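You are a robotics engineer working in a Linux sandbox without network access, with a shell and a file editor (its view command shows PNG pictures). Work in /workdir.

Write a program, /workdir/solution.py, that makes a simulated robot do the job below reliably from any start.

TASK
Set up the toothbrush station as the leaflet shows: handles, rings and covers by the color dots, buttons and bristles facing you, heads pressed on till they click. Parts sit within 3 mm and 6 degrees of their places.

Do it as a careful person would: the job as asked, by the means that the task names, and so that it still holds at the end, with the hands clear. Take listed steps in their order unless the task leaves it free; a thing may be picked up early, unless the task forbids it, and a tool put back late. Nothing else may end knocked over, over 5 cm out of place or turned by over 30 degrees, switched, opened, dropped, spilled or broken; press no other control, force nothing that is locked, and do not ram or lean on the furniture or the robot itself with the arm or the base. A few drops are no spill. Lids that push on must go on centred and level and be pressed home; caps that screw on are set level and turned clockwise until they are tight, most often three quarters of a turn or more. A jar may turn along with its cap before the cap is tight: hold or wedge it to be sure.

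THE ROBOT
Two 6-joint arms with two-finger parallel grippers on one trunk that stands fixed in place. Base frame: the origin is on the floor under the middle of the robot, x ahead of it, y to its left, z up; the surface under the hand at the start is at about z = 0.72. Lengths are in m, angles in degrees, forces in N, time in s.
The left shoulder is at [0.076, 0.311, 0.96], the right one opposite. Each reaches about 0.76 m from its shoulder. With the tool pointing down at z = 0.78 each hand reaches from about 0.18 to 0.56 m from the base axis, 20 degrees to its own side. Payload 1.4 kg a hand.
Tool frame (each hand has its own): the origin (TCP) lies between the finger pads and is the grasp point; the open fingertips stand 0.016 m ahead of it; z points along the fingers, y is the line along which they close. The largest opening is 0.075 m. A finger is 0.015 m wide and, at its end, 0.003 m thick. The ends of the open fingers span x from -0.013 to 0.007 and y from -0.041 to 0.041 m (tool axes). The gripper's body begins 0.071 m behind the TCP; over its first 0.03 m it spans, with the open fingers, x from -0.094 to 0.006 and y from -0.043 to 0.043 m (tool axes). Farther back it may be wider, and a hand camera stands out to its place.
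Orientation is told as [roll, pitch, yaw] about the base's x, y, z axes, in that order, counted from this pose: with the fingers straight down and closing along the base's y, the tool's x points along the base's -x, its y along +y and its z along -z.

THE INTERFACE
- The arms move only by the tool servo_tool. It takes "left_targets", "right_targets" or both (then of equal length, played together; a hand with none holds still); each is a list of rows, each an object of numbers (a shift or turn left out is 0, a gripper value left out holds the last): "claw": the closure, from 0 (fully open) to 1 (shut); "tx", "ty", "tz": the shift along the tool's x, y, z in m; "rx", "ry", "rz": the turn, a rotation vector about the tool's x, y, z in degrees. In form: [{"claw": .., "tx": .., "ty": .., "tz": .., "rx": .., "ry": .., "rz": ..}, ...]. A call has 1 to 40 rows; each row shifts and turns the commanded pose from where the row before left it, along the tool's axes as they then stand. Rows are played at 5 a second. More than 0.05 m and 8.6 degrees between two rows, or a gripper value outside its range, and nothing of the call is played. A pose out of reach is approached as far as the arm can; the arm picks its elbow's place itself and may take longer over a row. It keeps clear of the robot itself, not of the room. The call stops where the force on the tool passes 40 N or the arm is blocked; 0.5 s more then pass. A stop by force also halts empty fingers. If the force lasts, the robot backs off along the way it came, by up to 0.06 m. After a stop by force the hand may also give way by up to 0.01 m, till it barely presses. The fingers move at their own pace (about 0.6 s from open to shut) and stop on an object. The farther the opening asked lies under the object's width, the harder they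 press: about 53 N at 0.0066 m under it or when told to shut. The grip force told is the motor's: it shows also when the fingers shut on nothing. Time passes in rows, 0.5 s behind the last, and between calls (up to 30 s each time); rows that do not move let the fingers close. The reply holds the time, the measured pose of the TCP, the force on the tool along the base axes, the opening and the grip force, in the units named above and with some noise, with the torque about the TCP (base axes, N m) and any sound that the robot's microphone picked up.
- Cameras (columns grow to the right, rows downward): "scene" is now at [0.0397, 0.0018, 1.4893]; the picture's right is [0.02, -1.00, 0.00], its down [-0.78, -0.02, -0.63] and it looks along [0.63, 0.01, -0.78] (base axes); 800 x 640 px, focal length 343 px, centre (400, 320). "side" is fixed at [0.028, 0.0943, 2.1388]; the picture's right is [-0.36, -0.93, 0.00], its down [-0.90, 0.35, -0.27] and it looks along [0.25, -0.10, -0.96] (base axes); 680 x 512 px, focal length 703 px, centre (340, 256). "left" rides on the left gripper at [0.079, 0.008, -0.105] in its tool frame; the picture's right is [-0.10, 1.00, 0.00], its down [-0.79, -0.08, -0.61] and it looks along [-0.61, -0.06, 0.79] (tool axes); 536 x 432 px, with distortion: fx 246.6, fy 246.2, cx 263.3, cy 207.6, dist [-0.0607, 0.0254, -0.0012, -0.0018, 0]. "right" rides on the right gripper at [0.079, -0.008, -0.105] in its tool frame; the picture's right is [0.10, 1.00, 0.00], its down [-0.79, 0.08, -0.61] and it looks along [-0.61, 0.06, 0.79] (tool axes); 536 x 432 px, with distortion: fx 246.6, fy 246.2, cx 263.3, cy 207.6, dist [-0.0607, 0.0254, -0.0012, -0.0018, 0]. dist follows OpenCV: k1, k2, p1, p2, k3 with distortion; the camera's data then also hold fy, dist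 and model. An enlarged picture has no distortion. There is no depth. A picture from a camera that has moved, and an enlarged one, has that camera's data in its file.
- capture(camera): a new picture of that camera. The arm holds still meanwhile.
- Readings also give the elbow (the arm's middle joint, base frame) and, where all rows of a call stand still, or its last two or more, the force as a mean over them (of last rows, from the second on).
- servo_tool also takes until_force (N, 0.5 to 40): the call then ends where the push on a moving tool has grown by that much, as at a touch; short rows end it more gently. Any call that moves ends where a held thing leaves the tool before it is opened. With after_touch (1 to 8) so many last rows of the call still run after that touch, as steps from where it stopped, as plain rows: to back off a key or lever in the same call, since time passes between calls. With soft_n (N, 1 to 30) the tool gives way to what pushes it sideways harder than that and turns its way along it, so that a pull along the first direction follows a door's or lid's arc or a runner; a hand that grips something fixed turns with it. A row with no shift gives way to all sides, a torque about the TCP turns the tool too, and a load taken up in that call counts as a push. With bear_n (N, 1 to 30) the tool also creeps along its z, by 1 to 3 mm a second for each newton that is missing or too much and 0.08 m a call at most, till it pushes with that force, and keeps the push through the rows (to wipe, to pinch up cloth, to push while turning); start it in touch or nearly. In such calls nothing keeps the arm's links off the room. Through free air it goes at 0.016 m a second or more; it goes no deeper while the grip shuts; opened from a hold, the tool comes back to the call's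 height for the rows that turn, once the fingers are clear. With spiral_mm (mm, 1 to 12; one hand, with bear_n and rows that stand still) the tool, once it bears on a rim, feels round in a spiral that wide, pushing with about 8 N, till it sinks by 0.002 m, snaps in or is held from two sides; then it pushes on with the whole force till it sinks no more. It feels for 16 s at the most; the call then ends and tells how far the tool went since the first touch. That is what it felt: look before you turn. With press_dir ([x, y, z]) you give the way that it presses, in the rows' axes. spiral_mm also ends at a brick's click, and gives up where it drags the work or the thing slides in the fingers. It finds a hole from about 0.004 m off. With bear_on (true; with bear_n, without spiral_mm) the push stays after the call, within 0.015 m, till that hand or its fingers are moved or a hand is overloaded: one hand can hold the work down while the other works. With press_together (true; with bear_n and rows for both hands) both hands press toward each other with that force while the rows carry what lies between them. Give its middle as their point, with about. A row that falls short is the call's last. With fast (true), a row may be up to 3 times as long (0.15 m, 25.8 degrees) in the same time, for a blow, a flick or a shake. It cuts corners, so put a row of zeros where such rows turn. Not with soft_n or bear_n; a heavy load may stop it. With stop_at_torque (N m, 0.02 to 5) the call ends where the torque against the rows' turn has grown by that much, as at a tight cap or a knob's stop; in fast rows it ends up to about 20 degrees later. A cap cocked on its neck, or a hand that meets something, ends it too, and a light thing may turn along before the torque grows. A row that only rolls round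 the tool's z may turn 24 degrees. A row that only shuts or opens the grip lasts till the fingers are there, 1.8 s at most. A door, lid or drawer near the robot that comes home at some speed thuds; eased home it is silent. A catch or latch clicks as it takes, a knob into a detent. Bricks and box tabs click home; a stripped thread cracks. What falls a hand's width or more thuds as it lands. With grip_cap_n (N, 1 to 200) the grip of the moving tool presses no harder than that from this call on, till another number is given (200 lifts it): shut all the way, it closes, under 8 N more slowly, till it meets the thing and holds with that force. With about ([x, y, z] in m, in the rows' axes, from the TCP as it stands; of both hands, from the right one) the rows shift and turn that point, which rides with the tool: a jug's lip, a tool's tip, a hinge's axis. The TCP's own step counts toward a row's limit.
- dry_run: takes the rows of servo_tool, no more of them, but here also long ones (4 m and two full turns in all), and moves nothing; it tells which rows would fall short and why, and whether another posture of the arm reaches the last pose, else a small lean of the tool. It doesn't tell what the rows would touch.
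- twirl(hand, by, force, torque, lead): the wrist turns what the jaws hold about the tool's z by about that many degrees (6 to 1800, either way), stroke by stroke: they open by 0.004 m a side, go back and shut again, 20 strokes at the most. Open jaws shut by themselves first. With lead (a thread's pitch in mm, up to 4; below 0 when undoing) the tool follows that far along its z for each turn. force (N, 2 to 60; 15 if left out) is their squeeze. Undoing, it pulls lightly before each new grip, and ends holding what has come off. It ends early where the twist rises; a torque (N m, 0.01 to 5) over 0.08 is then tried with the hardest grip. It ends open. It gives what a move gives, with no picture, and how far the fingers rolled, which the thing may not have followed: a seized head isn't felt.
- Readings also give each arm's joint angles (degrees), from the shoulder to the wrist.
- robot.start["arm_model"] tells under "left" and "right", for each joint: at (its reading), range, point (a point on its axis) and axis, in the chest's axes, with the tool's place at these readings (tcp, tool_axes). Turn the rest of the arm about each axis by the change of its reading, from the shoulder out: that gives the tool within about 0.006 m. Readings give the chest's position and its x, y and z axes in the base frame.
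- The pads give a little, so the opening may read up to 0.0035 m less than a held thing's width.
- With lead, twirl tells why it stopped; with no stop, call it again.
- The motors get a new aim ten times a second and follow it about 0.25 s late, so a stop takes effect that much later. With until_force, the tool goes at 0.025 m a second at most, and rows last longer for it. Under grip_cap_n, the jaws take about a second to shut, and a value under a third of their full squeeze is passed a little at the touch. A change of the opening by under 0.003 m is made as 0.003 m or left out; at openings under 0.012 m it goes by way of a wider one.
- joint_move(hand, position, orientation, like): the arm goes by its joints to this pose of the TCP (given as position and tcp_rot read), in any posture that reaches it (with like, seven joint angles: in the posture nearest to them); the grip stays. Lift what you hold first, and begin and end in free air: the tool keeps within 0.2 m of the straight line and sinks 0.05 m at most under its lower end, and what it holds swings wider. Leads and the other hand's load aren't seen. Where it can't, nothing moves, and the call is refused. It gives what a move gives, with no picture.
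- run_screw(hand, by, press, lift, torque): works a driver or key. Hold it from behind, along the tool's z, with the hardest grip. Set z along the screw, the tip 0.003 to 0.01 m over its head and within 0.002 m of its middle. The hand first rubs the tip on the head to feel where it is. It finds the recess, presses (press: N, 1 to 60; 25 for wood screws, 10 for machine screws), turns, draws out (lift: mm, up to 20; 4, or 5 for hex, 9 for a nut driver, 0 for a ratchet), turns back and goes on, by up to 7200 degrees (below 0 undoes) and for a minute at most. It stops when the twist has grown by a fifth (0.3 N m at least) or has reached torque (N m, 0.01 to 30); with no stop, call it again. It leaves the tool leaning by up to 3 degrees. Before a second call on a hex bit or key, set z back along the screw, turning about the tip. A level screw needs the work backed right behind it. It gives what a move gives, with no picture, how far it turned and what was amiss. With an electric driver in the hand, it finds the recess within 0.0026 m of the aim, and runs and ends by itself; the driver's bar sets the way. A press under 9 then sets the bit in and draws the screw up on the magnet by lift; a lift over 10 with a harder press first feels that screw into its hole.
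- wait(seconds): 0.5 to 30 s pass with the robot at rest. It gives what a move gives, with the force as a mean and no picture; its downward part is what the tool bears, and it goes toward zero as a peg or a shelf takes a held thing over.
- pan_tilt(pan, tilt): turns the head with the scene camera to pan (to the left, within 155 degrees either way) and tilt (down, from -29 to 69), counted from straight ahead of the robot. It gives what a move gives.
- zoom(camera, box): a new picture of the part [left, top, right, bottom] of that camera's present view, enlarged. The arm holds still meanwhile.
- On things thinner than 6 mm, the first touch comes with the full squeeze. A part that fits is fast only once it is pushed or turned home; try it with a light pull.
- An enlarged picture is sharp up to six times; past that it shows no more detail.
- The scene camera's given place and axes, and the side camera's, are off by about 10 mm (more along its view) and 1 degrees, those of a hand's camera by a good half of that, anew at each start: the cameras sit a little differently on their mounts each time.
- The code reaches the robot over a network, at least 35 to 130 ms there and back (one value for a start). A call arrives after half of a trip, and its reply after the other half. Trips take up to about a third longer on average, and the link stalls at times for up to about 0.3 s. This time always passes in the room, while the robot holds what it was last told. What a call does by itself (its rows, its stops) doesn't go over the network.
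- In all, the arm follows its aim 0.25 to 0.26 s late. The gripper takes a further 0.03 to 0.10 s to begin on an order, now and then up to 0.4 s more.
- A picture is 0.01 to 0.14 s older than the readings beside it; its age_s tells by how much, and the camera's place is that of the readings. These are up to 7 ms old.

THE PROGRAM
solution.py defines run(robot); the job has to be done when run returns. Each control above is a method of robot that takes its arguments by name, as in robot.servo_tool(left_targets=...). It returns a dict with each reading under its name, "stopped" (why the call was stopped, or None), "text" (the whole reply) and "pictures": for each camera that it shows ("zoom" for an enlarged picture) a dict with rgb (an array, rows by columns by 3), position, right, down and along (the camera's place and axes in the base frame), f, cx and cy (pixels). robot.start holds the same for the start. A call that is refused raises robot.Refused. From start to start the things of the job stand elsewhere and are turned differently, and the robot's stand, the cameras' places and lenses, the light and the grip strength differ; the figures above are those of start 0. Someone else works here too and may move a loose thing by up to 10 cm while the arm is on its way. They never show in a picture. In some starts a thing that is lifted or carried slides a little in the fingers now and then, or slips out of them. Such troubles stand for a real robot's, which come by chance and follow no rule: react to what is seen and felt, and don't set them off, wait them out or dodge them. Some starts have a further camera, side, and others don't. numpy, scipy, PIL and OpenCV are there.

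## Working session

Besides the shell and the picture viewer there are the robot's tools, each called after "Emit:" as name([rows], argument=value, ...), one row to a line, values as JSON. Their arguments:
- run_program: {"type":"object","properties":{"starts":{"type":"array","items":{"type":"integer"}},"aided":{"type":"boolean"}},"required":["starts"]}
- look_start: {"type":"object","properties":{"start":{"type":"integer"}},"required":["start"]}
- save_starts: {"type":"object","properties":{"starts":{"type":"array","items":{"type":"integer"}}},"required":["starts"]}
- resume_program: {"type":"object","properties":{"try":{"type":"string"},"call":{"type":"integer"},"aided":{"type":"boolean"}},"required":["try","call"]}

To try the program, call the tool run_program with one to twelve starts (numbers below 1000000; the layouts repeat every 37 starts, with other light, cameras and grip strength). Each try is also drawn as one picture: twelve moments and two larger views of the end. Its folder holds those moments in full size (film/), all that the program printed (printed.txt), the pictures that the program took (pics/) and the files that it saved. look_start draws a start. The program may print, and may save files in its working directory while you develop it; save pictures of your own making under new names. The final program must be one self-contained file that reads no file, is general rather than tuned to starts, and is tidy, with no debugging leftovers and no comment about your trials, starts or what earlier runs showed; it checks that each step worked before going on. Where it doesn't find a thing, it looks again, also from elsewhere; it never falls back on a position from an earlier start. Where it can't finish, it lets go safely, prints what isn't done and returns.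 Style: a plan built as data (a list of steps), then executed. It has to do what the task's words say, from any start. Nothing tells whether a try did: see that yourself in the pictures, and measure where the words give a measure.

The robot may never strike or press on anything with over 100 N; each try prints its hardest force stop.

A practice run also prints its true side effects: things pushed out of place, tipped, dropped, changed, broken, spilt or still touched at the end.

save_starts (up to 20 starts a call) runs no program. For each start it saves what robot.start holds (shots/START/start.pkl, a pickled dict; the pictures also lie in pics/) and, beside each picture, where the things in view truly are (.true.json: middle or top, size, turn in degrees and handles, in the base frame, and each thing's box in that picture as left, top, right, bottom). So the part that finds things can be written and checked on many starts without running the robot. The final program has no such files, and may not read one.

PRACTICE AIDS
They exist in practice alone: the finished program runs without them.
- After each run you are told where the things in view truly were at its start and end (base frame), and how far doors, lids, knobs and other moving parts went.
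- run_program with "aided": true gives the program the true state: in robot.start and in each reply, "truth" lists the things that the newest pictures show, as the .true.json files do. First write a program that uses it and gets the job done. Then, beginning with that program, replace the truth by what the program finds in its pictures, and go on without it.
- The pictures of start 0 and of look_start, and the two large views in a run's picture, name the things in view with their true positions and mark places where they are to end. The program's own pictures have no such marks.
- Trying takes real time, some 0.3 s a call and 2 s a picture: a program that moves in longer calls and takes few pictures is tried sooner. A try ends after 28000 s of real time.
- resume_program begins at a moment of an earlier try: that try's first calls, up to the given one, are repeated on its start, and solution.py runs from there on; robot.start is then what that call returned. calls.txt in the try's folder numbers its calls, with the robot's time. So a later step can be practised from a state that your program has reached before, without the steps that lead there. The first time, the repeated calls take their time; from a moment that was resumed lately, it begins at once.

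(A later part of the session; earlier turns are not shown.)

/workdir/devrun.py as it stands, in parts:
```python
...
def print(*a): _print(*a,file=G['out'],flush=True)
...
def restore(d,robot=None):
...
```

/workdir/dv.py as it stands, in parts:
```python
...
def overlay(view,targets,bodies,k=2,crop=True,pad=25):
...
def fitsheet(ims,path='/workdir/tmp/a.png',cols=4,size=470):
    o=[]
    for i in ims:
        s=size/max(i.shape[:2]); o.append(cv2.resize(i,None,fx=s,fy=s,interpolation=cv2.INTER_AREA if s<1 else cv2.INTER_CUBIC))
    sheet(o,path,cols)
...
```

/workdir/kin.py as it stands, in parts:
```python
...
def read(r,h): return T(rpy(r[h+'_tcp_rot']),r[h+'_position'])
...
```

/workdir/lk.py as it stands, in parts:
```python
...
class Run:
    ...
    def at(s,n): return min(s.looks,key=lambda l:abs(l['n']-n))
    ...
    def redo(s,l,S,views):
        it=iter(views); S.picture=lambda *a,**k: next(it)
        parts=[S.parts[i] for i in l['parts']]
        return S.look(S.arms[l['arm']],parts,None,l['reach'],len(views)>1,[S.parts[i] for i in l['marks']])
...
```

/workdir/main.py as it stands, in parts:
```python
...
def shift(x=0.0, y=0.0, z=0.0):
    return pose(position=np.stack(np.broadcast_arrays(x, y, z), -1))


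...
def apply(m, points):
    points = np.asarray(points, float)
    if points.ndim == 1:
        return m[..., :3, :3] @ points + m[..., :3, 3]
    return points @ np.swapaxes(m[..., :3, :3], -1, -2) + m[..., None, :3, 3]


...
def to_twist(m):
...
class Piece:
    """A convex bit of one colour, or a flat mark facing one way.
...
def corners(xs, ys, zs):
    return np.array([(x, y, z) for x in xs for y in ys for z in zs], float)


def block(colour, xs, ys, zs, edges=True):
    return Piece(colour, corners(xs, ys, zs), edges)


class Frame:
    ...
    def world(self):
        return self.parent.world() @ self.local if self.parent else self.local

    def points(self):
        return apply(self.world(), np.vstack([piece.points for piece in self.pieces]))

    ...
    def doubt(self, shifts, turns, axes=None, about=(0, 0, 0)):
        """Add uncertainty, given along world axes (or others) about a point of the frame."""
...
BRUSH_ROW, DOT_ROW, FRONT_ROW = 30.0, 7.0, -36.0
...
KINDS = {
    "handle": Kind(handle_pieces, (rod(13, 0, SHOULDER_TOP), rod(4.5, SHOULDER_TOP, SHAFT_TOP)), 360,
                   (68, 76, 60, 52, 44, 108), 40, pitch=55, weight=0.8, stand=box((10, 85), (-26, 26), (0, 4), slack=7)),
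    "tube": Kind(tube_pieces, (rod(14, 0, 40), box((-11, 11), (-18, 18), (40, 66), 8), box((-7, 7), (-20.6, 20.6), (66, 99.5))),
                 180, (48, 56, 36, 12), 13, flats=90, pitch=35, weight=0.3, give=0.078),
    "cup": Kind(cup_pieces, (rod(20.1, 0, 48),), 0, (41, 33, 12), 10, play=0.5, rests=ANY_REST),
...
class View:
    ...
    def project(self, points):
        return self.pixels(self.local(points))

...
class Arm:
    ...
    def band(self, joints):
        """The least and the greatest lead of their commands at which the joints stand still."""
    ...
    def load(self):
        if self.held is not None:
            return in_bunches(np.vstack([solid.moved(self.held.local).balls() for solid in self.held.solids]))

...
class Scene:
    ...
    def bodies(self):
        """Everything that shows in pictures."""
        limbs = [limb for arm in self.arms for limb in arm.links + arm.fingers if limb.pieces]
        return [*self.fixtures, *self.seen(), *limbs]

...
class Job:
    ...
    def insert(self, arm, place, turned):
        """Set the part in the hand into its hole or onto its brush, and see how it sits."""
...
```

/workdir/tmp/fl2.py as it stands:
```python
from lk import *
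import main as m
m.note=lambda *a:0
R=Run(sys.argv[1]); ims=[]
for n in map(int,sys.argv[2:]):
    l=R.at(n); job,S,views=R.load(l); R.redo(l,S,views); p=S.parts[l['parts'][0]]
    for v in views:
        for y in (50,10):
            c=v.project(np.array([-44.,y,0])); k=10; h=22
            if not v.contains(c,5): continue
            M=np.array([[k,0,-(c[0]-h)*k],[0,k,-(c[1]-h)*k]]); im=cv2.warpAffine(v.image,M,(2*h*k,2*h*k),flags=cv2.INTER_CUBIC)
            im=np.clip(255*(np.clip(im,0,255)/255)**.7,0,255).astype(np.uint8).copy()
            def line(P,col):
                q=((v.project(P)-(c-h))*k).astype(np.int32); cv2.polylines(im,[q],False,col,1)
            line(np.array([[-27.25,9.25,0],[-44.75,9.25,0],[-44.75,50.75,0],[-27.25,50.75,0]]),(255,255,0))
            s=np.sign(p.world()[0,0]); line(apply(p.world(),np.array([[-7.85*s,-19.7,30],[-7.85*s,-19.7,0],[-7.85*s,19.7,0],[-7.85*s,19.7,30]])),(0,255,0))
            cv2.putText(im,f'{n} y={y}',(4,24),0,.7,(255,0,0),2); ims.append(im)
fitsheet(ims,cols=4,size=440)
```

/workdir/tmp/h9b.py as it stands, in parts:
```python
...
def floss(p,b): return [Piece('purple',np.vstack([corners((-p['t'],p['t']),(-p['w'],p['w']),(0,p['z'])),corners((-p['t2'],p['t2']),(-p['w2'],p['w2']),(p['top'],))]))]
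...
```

View /workdir/tmp/a.png

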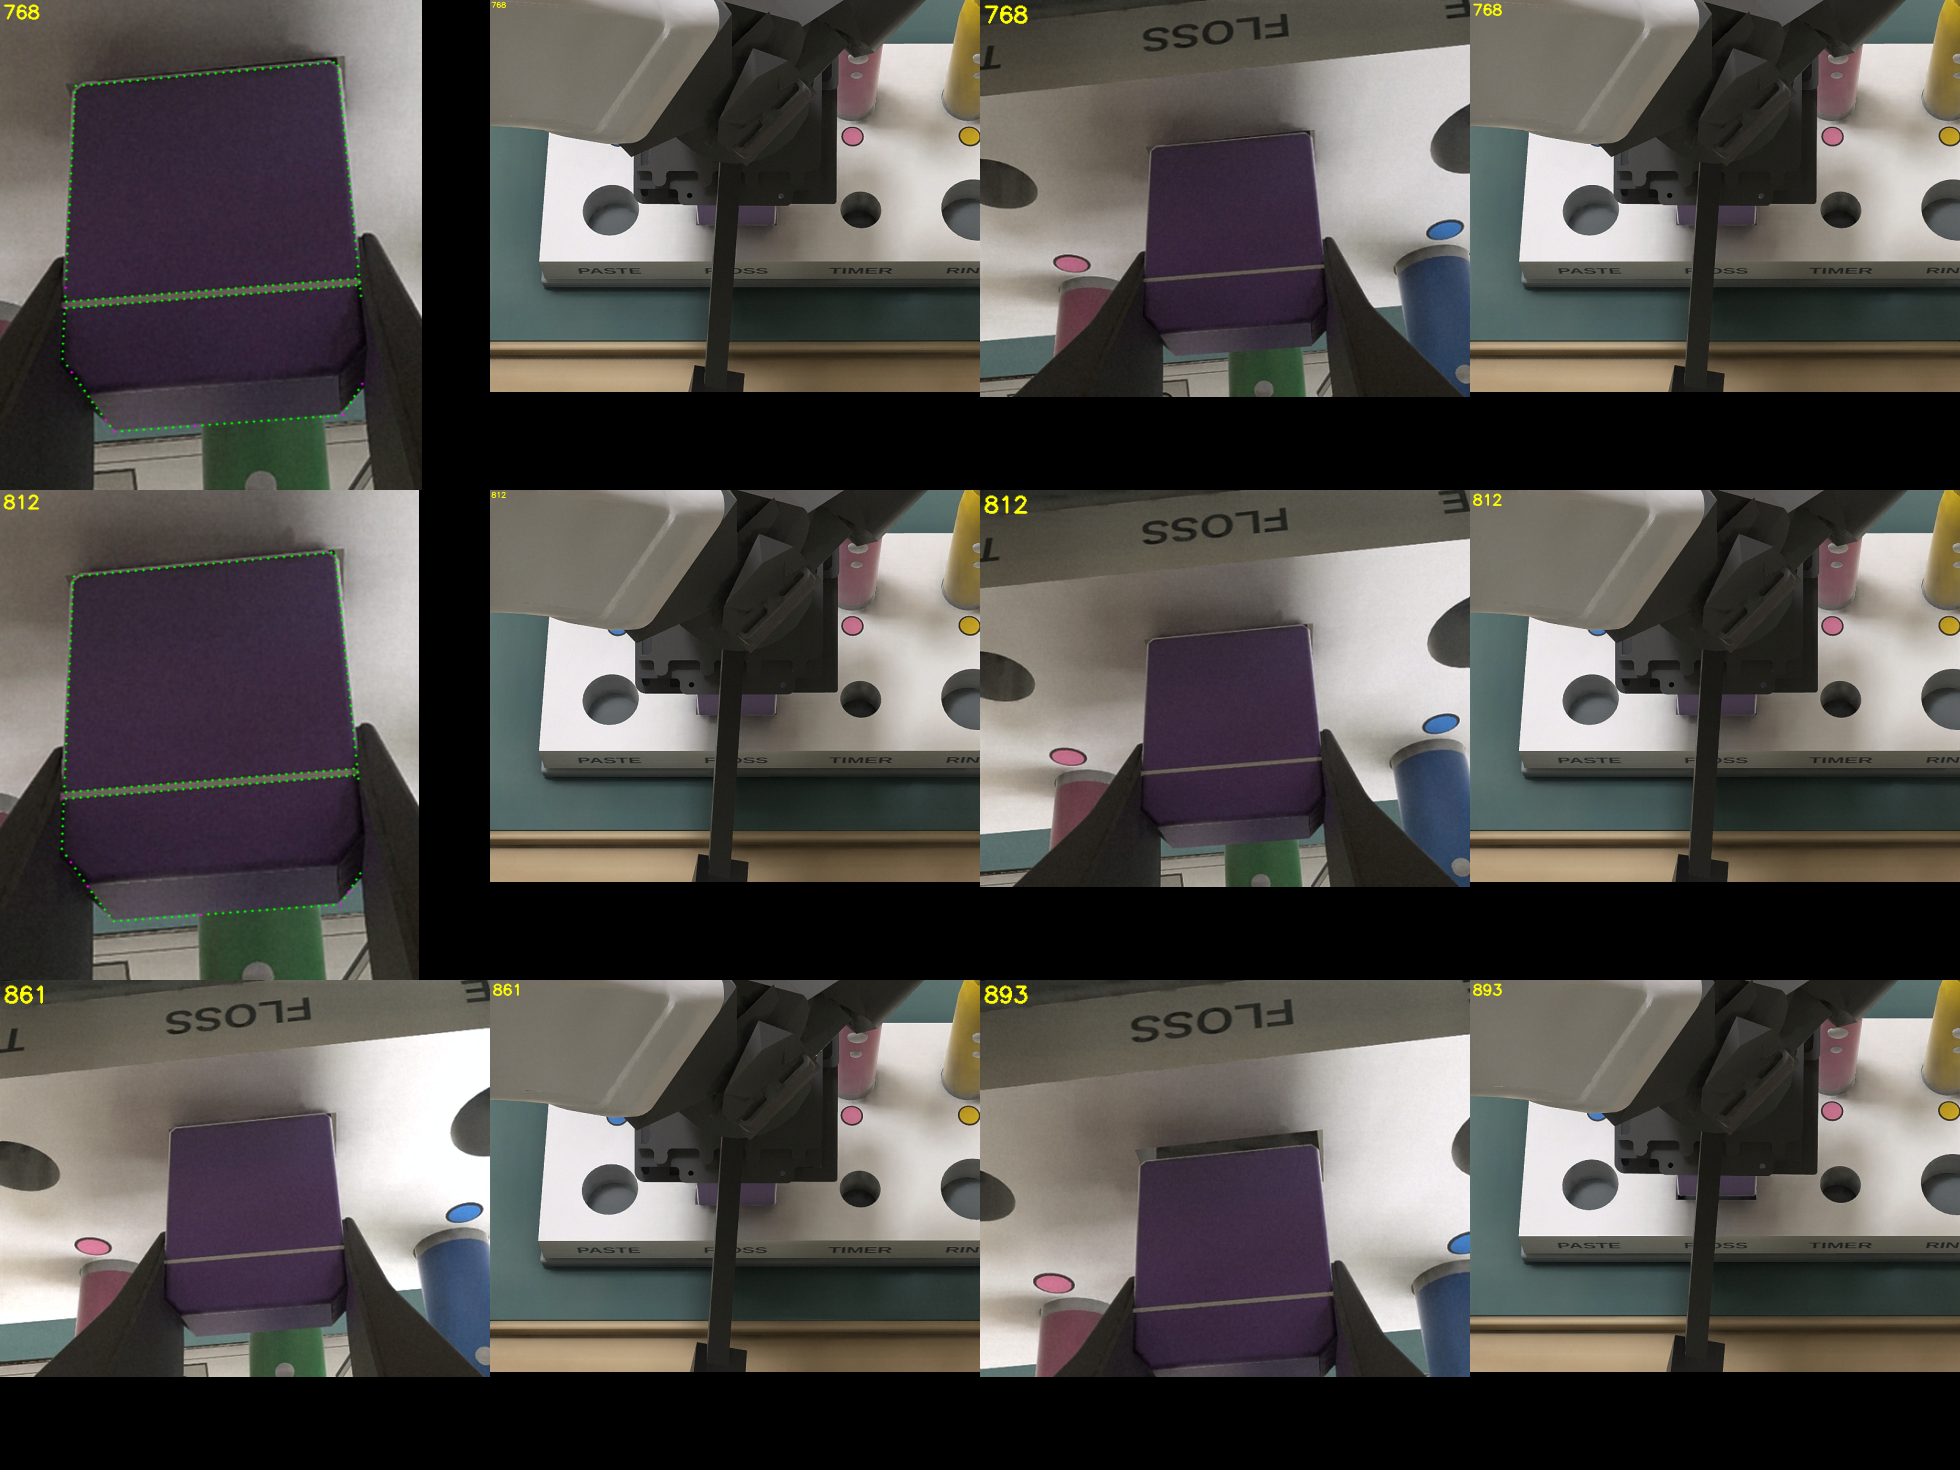

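```bash
cd /workdir && sed -i '1i import sys; sys.path.insert(0,"/workdir")' tmp/fl2.py && sed -i 's/size=440/size=330/' tmp/fl2.py && python tmp/fl2.py 027_start23 768 812 861
```

```text
(no output)
```

View /workdir/tmp/a.png

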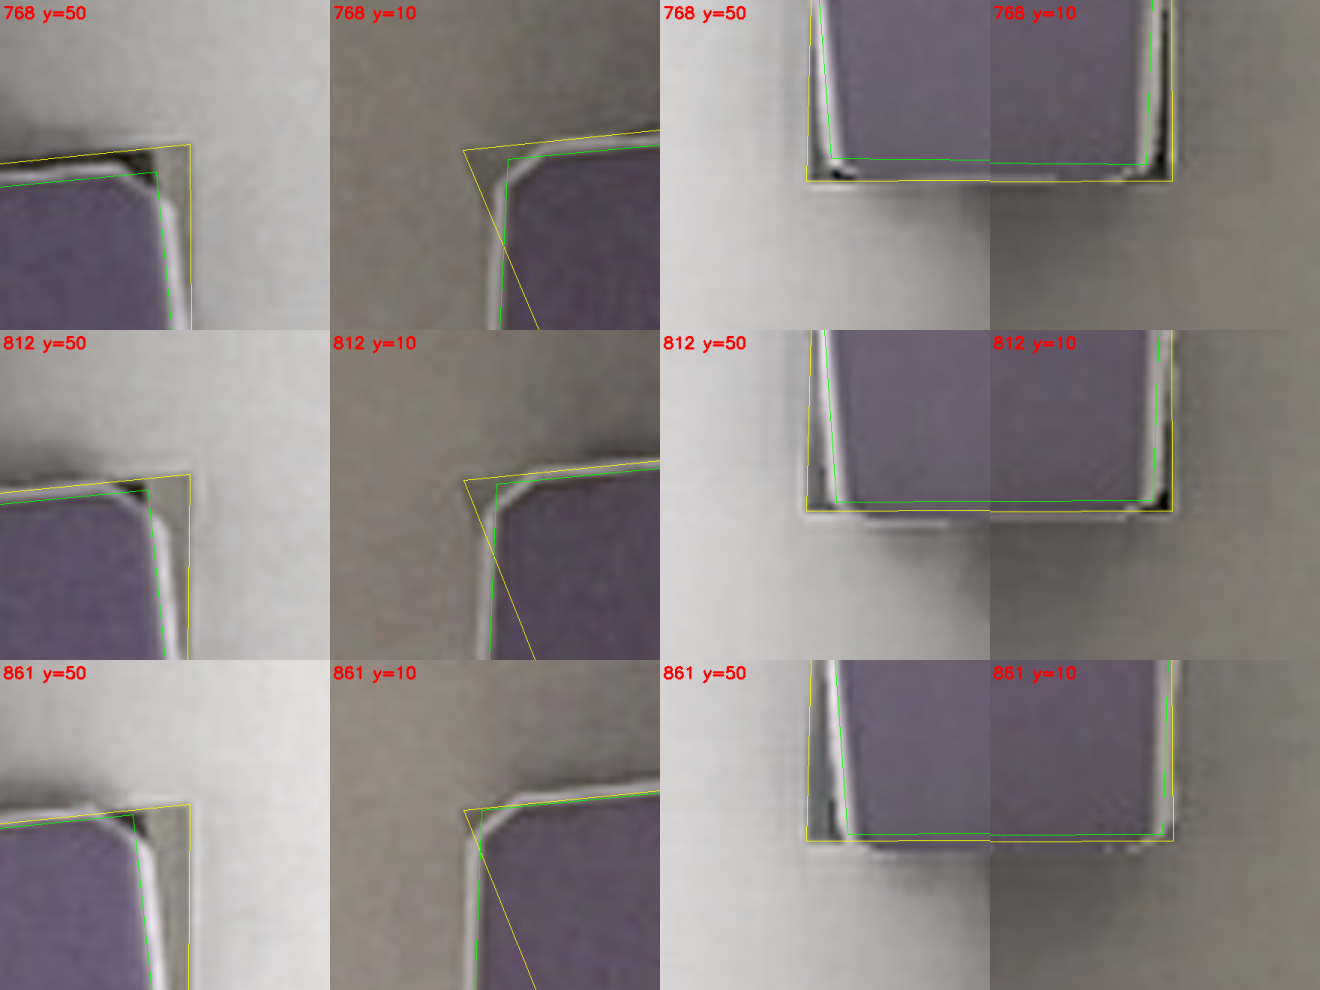

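```bash
cd /workdir && cat > tmp/fl3.py <<'E'
import sys; sys.path.insert(0,"/workdir")
from lk import *
import main as m
m.note=lambda *a:0
ims=[]
for name in sys.argv[1:]:
    R=Run(name); S=devrun.restore(R.looks[0]['state']).scene; it=[p.sort for p in S.parts].index('floss')
    Ls=[l for l in R.looks if l['kind']=='look' and l['parts'][0]==it]
    for l in (Ls[0],Ls[1]):
        job,S,views=R.load(l); R.redo(l,S,views); p=S.parts[it]; v=views[0]; px=v.project(p.points()); a,b=(px.min(0)-8).astype(int).clip(0),(px.max(0)+8).astype(int)
        ims.append(np.clip(255*(np.clip(v.image[a[1]:b[1],a[0]:b[0]],0,255)/255)**.7,0,255).astype(np.uint8))
fitsheet(ims,cols=4,size=480)
E
python tmp/fl3.py 027_start23 027_start20 026_start16 027_start22
```

```text
(no output)
```

View /workdir/tmp/a.png

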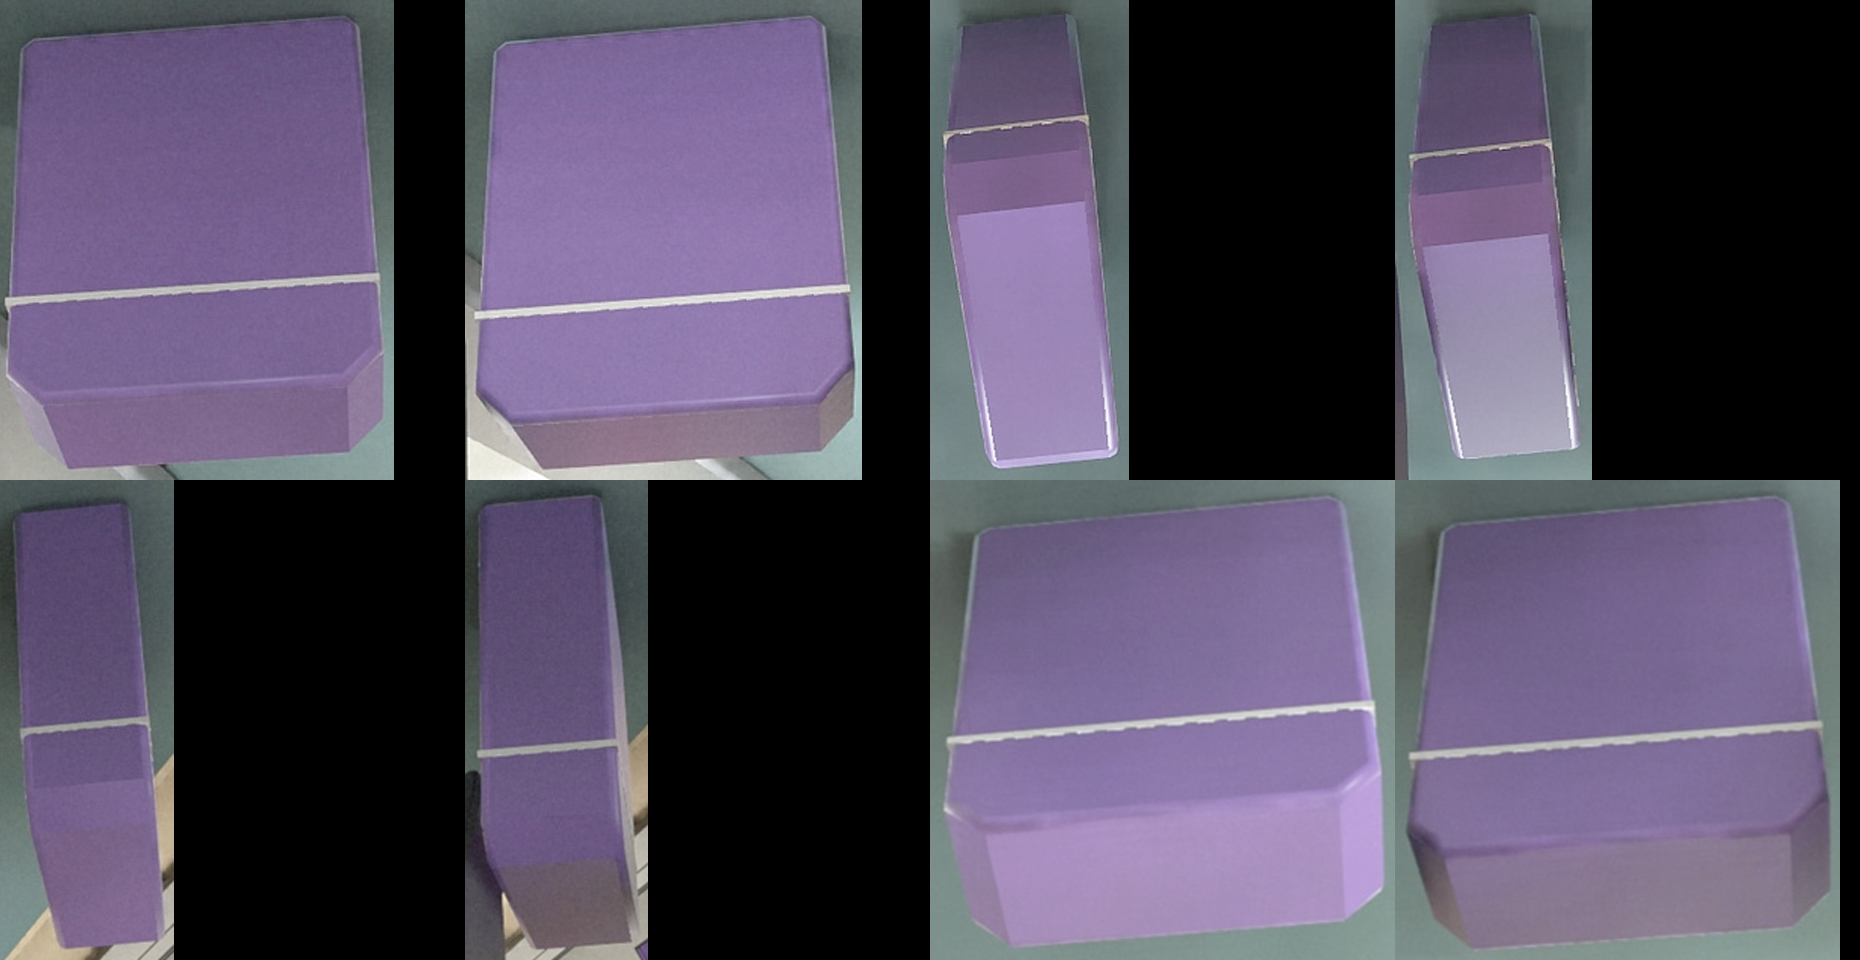

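```bash
cd /workdir && cat > tmp/fl4.py <<'E'
import sys,re,os; sys.path.insert(0,"/workdir")
from lk import *
import main as m, dataclasses
m.note=lambda *a:0
base=KINDS['floss']
def make(w,t,b,cb=2,ct=4,top=50,band=(36.6,37.6)):
    def slab(*prof): return np.vstack([np.vstack([corners((-t+b,t-b),(-y,y),(z,)),corners((-t,t),(-y+b*k,y-b*k),(z+b*dz,))]) for y,z,k,dz in prof])
    return lambda _:[Piece('purple',slab((w-cb,0,.4,1),(w,cb,1,.4),(w,band[0],1,0))),block('white',(-t,t),(-w,w),band),Piece('purple',slab((w,band[1],1,0),(w,top-ct,1,-.4),(w-ct,top,.4,-1)))]
C=[]
for d in sorted(sum([glob.glob(f'/workdir/runs/{p}*') for p in ('018','019','024','026','027')],[])):
    try: t=open(d+'/log.txt').read()
    except OSError: continue
    ns=[(int(n),np.array(v.split(),float)) for n,v in re.findall(r'lined up floss.*\n(?:.*\n){1,2}? *(\d+) +\d+s lowered floss \[(.*)\]',t)]
    pl=[(int(n),None) for n in re.findall(r'(\d+) +\d+s placed floss',t)[-1:]]
    if not ns: continue
    R=Run(d.split('/')[-1]); R.d=d; R.looks=pickle.load(open(d+'/looks.pkl','rb'))
    for n,v in ns+pl:
        l=R.at(n); kind='placed' if v is None else 'rim' if -.6<v[2]<.6 else 'in' if v[2]<-1.5 else None
        if kind: C.append((d,kind,l,R)); 
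    R.looks=None
def ev(P,kinds=('rim','in','placed')):
    out={}
    for d,kind,l,R in C:
        if kind not in kinds: continue
        job,S,views=R.load(l); p=S.parts[l['parts'][0]]; p.pieces=P(None); p.doubt(1.5,.5); r=R.redo(l,S,views)
        eye=S.arms[l['arm']].camera.world()[:3,3]-p.world()[:3,3]; front=abs(eye[0])>abs(eye[1])
        o=p.world()[:3,3]-(FRONT_ROW,30,-22*(kind=='placed')); toward=-o[0] if front else o[1]*np.sign(eye[1])
        out.setdefault((kind,'front' if front else 'side'),[]).append((toward,o[2],r))
    print(' | '.join(f'{k[0]} {k[1]} n{len(v)} to {np.mean(v,0)[0]:.2f}±{np.std(v,0)[0]:.2f} z {np.mean(v,0)[1]:.2f}±{np.std(v,0)[1]:.2f} s{np.mean(v,0)[2]:.2f}' for k,v in sorted(out.items())),flush=True)
if __name__=='__main__':
    ev(base.pieces)
    for a in ((20,8,1.2),(19.7,8,1.2),(19.5,8,1.2),(19.7,8,.8)): print(a); ev(make(*a))
E
timeout 570 python tmp/fl4.py
```

```text
in front n13 to 0.18±0.39 z -3.60±1.32 s0.92 | in side n12 to 0.76±0.57 z -3.33±1.18 s0.84 | placed front n13 to 0.81±0.61 z -0.18±0.26 s0.92 | placed side n15 to 0.26±0.58 z -0.22±0.25 s0.90 | rim front n17 to -0.04±0.25 z -0.21±0.14 s0.93 | rim side n3 to 0.06±0.10 z -0.44±0.05 s0.83
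(20, 8, 1.2)
in front n13 to -0.65±0.29 z -3.79±1.35 s0.92 | in side n12 to 0.62±0.61 z -3.43±1.27 s0.83 | placed front n13 to -0.17±0.42 z -0.21±0.14 s0.98 | placed side n15 to 0.55±0.59 z -0.07±0.29 s0.90 | rim front n17 to 0.83±0.32 z -0.48±0.18 s0.92 | rim side n3 to 2.50±0.75 z 0.47±0.20 s0.78
(19.7, 8, 1.2)
in front n13 to 1.07±0.38 z -3.03±1.32 s0.86 | in side n12 to 0.69±0.72 z -3.29±1.46 s0.82 | placed front n13 to 1.76±0.41 z 0.44±0.16 s0.97 | placed side n15 to -0.11±0.56 z -0.16±0.29 s0.90 | rim front n17 to 1.41±0.31 z 0.08±0.12 s0.92 | rim side n3 to 2.30±0.99 z 0.59±0.36 s0.83
(19.5, 8, 1.2)
in front n13 to 2.31±0.52 z -2.56±1.28 s0.83 | in side n12 to 0.66±0.84 z -3.24±1.63 s0.83 | placed front n13 to 2.54±0.62 z 0.82±0.27 s0.95 | placed side n15 to -0.39±0.66 z -0.22±0.34 s0.88 | rim front n17 to 2.17±0.28 z 0.70±0.20 s0.88 | rim side n3 to 1.76±1.49 z 0.53±0.61 s0.81
(19.7, 8, 0.8)
in front n13 to 0.76±0.41 z -3.24±1.26 s0.87 | in side n12 to 0.57±0.77 z -3.36±1.50 s0.83 | placed front n13 to 1.48±0.31 z 0.08±0.19 s0.96 | placed side n15 to 0.06±0.55 z -0.14±0.26 s0.90 | rim front n17 to 0.83±0.29 z -0.03±0.14 s0.91 | rim side n3 to 2.18±1.05 z 0.52±0.38 s0.81
```

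```bash
cd /workdir && cat > tmp/fl5.py <<'E'
import sys; sys.path.insert(0,"/workdir/tmp")
from fl4 import *
ims=[]
for d,kind,l,R in C:
    job,S,views=R.load(l); p=S.parts[l['parts'][0]]; eye=S.arms[l['arm']].camera.world()[:3,3]-p.world()[:3,3]
    if kind!='rim' or abs(eye[0])>abs(eye[1]): continue
    for P in (base.pieces,make(19.8,7.9,1.0)):
        job,S,views=R.load(l); p=S.parts[l['parts'][0]]; p.pieces=P(None); p.doubt(1.5,.5); r=R.redo(l,S,views)
        print(d[-11:],l['n'],eye.round(),to_twist(shift(-FRONT_ROW,-30)@p.world()).round(1),round(r,2))
        for v in views:
            px=v.project(apply(p.world(),corners((-9,9),(-21,21),(0,30)))); a,b=(px.min(0)-8).astype(int).clip(0)*3,(px.max(0)+8).astype(int)*3
            ims.append(overlay(v,[p,S.station],S.bodies(),k=3,crop=False)[a[1]:b[1],a[0]:b[0]])
fitsheet(ims[:8],cols=4,size=480)
E
python tmp/fl5.py
```

```text
019_start38 897 [  13. -112.  123.] [  -0.1    0.    -0.4   -0.3   -0.8 -178.6] 0.78
019_start38 897 [  13. -112.  123.] [  -0.1   -1.3    0.3   -0.3   -1.7 -178.4] 0.72
024_start10 907 [ 12. 109. 118.] [ -0.    0.2  -0.5  -0.2  -1.3 179.4] 0.81
024_start10 907 [ 12. 109. 118.] [ -0.1   3.2   0.9   0.6  -3.5 179.1] 0.81
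026_start16 980 [ 16. 128.  99.] [-0.  -0.  -0.4  0.9  0.4 -0.8] 0.88
026_start16 980 [ 16. 128.  99.] [-0.   3.6  0.8  2.1  0.9 -1.3] 0.82
```

View /workdir/tmp/a.png

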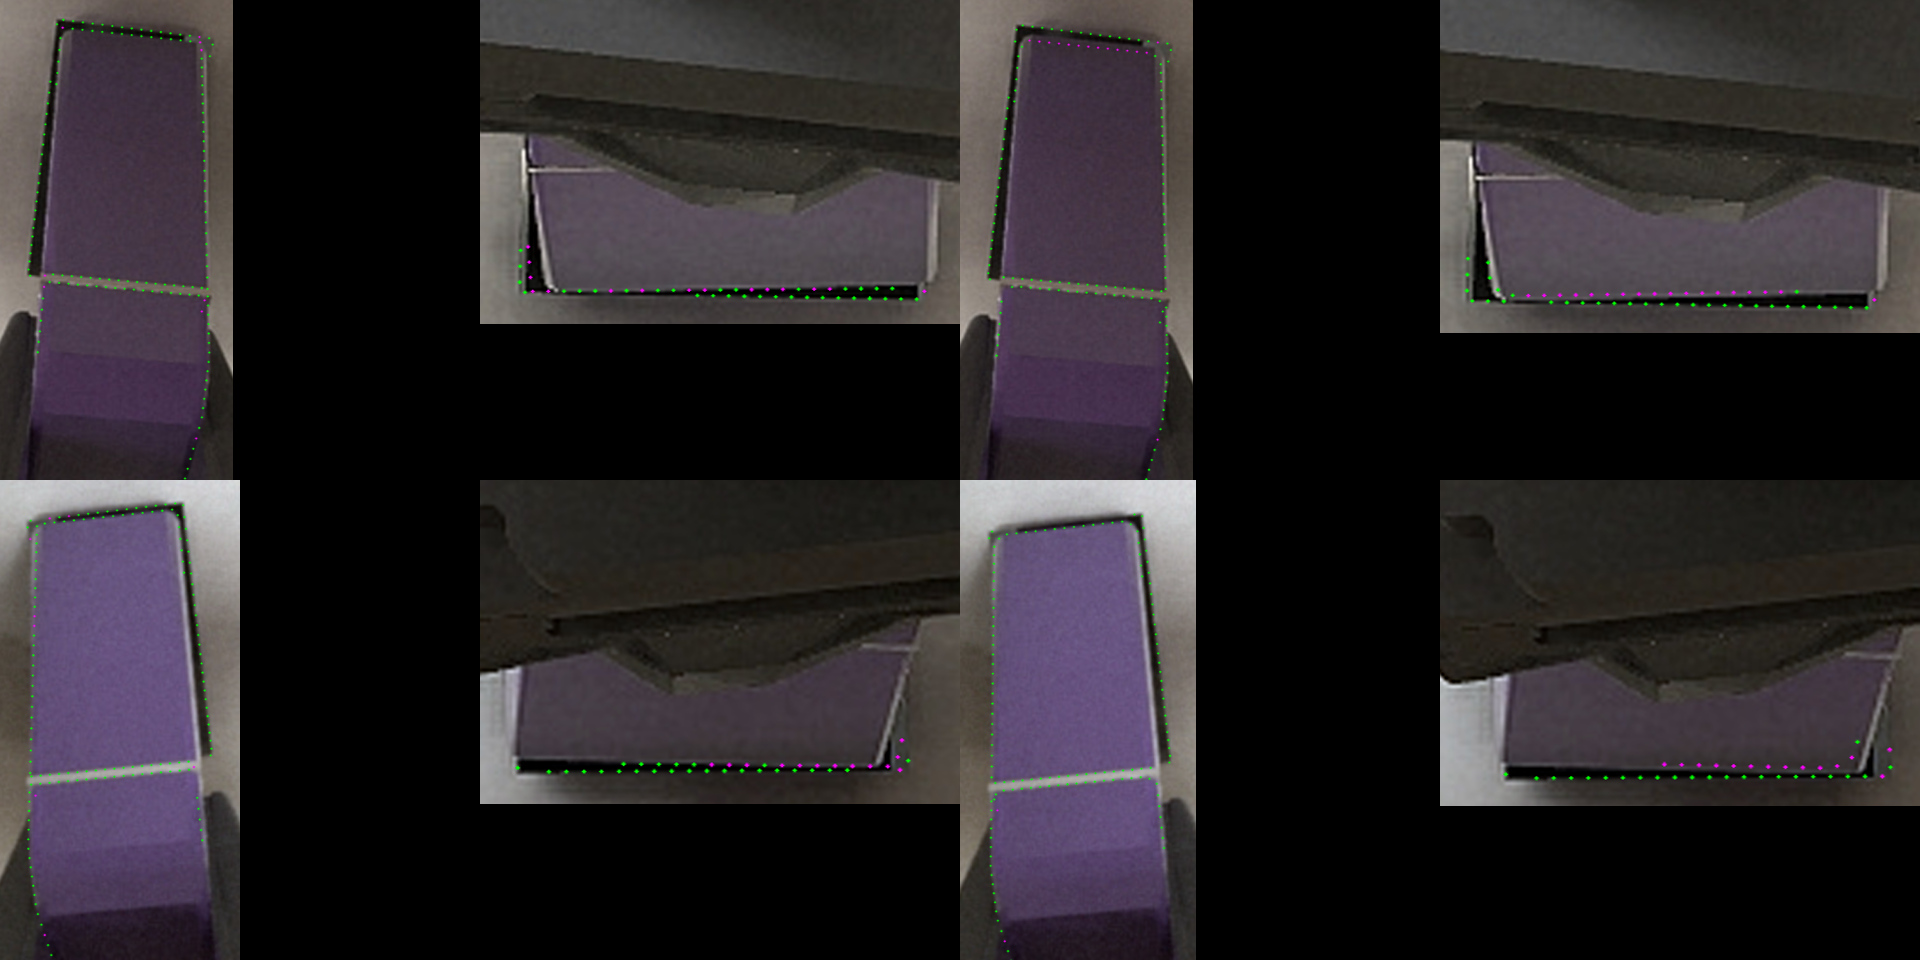

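```bash
cd /workdir; ls; cat tmp/fl4.py; grep -n "def floss_pieces" -A28 src/30_shapes.py
```

```text
__pycache__
build.py
cal0.py
dev.py
devrun.py
dv.py
ed.py
final.py
kin.py
lg.py
lk.py
main.py
pics
rec.py
rp.py
runs
shots
sm.py
solution.py
src
start0
tmp
tools.py
vis.py
import sys,re,os; sys.path.insert(0,"/workdir")
from lk import *
import main as m, dataclasses
m.note=lambda *a:0
base=KINDS['floss']
def make(w,t,b,cb=2,ct=4,top=50,band=(36.6,37.6)):
    def slab(*prof): return np.vstack([np.vstack([corners((-t+b,t-b),(-y,y),(z,)),corners((-t,t),(-y+b*k,y-b*k),(z+b*dz,))]) for y,z,k,dz in prof])
    return lambda _:[Piece('purple',slab((w-cb,0,.4,1),(w,cb,1,.4),(w,band[0],1,0))),block('white',(-t,t),(-w,w),band),Piece('purple',slab((w,band[1],1,0),(w,top-ct,1,-.4),(w-ct,top,.4,-1)))]
C=[]
for d in sorted(sum([glob.glob(f'/workdir/runs/{p}*') for p in ('018','019','024','026','027')],[])):
    try: t=open(d+'/log.txt').read()
    except OSError: continue
    ns=[(int(n),np.array(v.split(),float)) for n,v in re.findall(r'lined up floss.*\n(?:.*\n){1,2}? *(\d+) +\d+s lowered floss \[(.*)\]',t)]
    pl=[(int(n),None) for n in re.findall(r'(\d+) +\d+s placed floss',t)[-1:]]
    if not ns: continue
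    R=Run(d.split('/')[-1]); R.d=d; R.looks=pickle.load(open(d+'/looks.pkl','rb'))
    for n,v in ns+pl:
        l=R.at(n); kind='placed' if v is None else 'rim' if -.6<v[2]<.6 else 'in' if v[2]<-1.5 else None
        if kind: C.append((d,kind,l,R)); 
    R.looks=None
def ev(P,kinds=('rim','in','placed')):
    out={}
    for d,kind,l,R in C:
        if kind not in kinds: continue
        job,S,views=R.load(l); p=S.parts[l['parts'][0]]; p.pieces=P(None); p.doubt(1.5,.5); r=R.redo(l,S,views)
        eye=S.arms[l['arm']].camera.world()[:3,3]-p.world()[:3,3]; front=abs(eye[0])>abs(eye[1])
        o=p.world()[:3,3]-(FRONT_ROW,30,-22*(kind=='placed')); toward=-o[0] if front else o[1]*np.sign(eye[1])
        out.setdefault((kind,'front' if front else 'side'),[]).append((toward,o[2],r))
    print(' | '.join(f'{k[0]} {k[1]} n{len(v)} to {np.mean(v,0)[0]:.2f}±{np.std(v,0)[0]:.2f} z {np.mean(v,0)[1]:.2f}±{np.std(v,0)[1]:.2f} s{np.mean(v,0)[2]:.2f}' for k,v in sorted(out.items())),flush=True)
if __name__=='__main__':
    ev(base.pieces)
    for a in ((20,8,1.2),(19.7,8,1.2),(19.5,8,1.2),(19.7,8,.8)): print(a); ev(make(*a))
58:def floss_pieces(_):
59-    section = (-7.85, 7.85), (-19.7, 19.7)
60-    lid = np.vstack([corners(*section, (37.6, 45)), corners((-7.6, 7.6), (-16.4, 16.4), (49.8,))])
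61-    return [block("purple", *section, (0, 36.6)), block("white", *section, (36.6, 37.6)), Piece("purple", lid)]
62-
63-
64-def timer_pieces(_):
65-    return [lathe("red", (0, 9.1), (0.9, 10), (8, 10)), lathe("red", (62, 10), (69.1, 10), (70, 9.1)),
66-            lathe("sand", (8, 6), (24, 6), (35, 0.8), facets=16)]
67-
68-
69-def cup_pieces(_):
70-    return [lathe("teal", (0, 16.5), (0.5, 17), (24, 17)), lathe("teal", (24, 17), (48, 20.1)),
71-            disc("hole", 18.55, shift(z=48))]
72-
73-
74-# Cross-sections of a finger: z, front x, back x, inner y and outer y, counted from the pad.
75-FINGER = np.array([[15.6, 5, -5, 0, 2.2], [15.2, 6.1, -7.7, 0, 2.76], [-10.5, 5.8, -27.4, 0.47, 7.57],
76-                   [-30, 6.3, -46.7, 2.1, 14.9], [-45, 6.4, -67, 2.8, 21], [-54, 6.4, -94, 3, 24],
77-                   [-70, 6.4, -94, 3, 24]])
78-WIDEST = 75.0
79-
80-
81-def finger_pieces(side):
82-    cuts = [corners((front, back), (side * inner, side * outer), (z,)) for z, front, back, inner, outer in FINGER]
83-    return [Piece("dark", np.vstack(cuts[:3])), Piece("dark", np.vstack(cuts[2:4])),
84-            Piece("dark", np.vstack(cuts[3:5]), edges=False), Piece("dark", np.vstack(cuts[4:]), edges=False)]
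85-
86-
```

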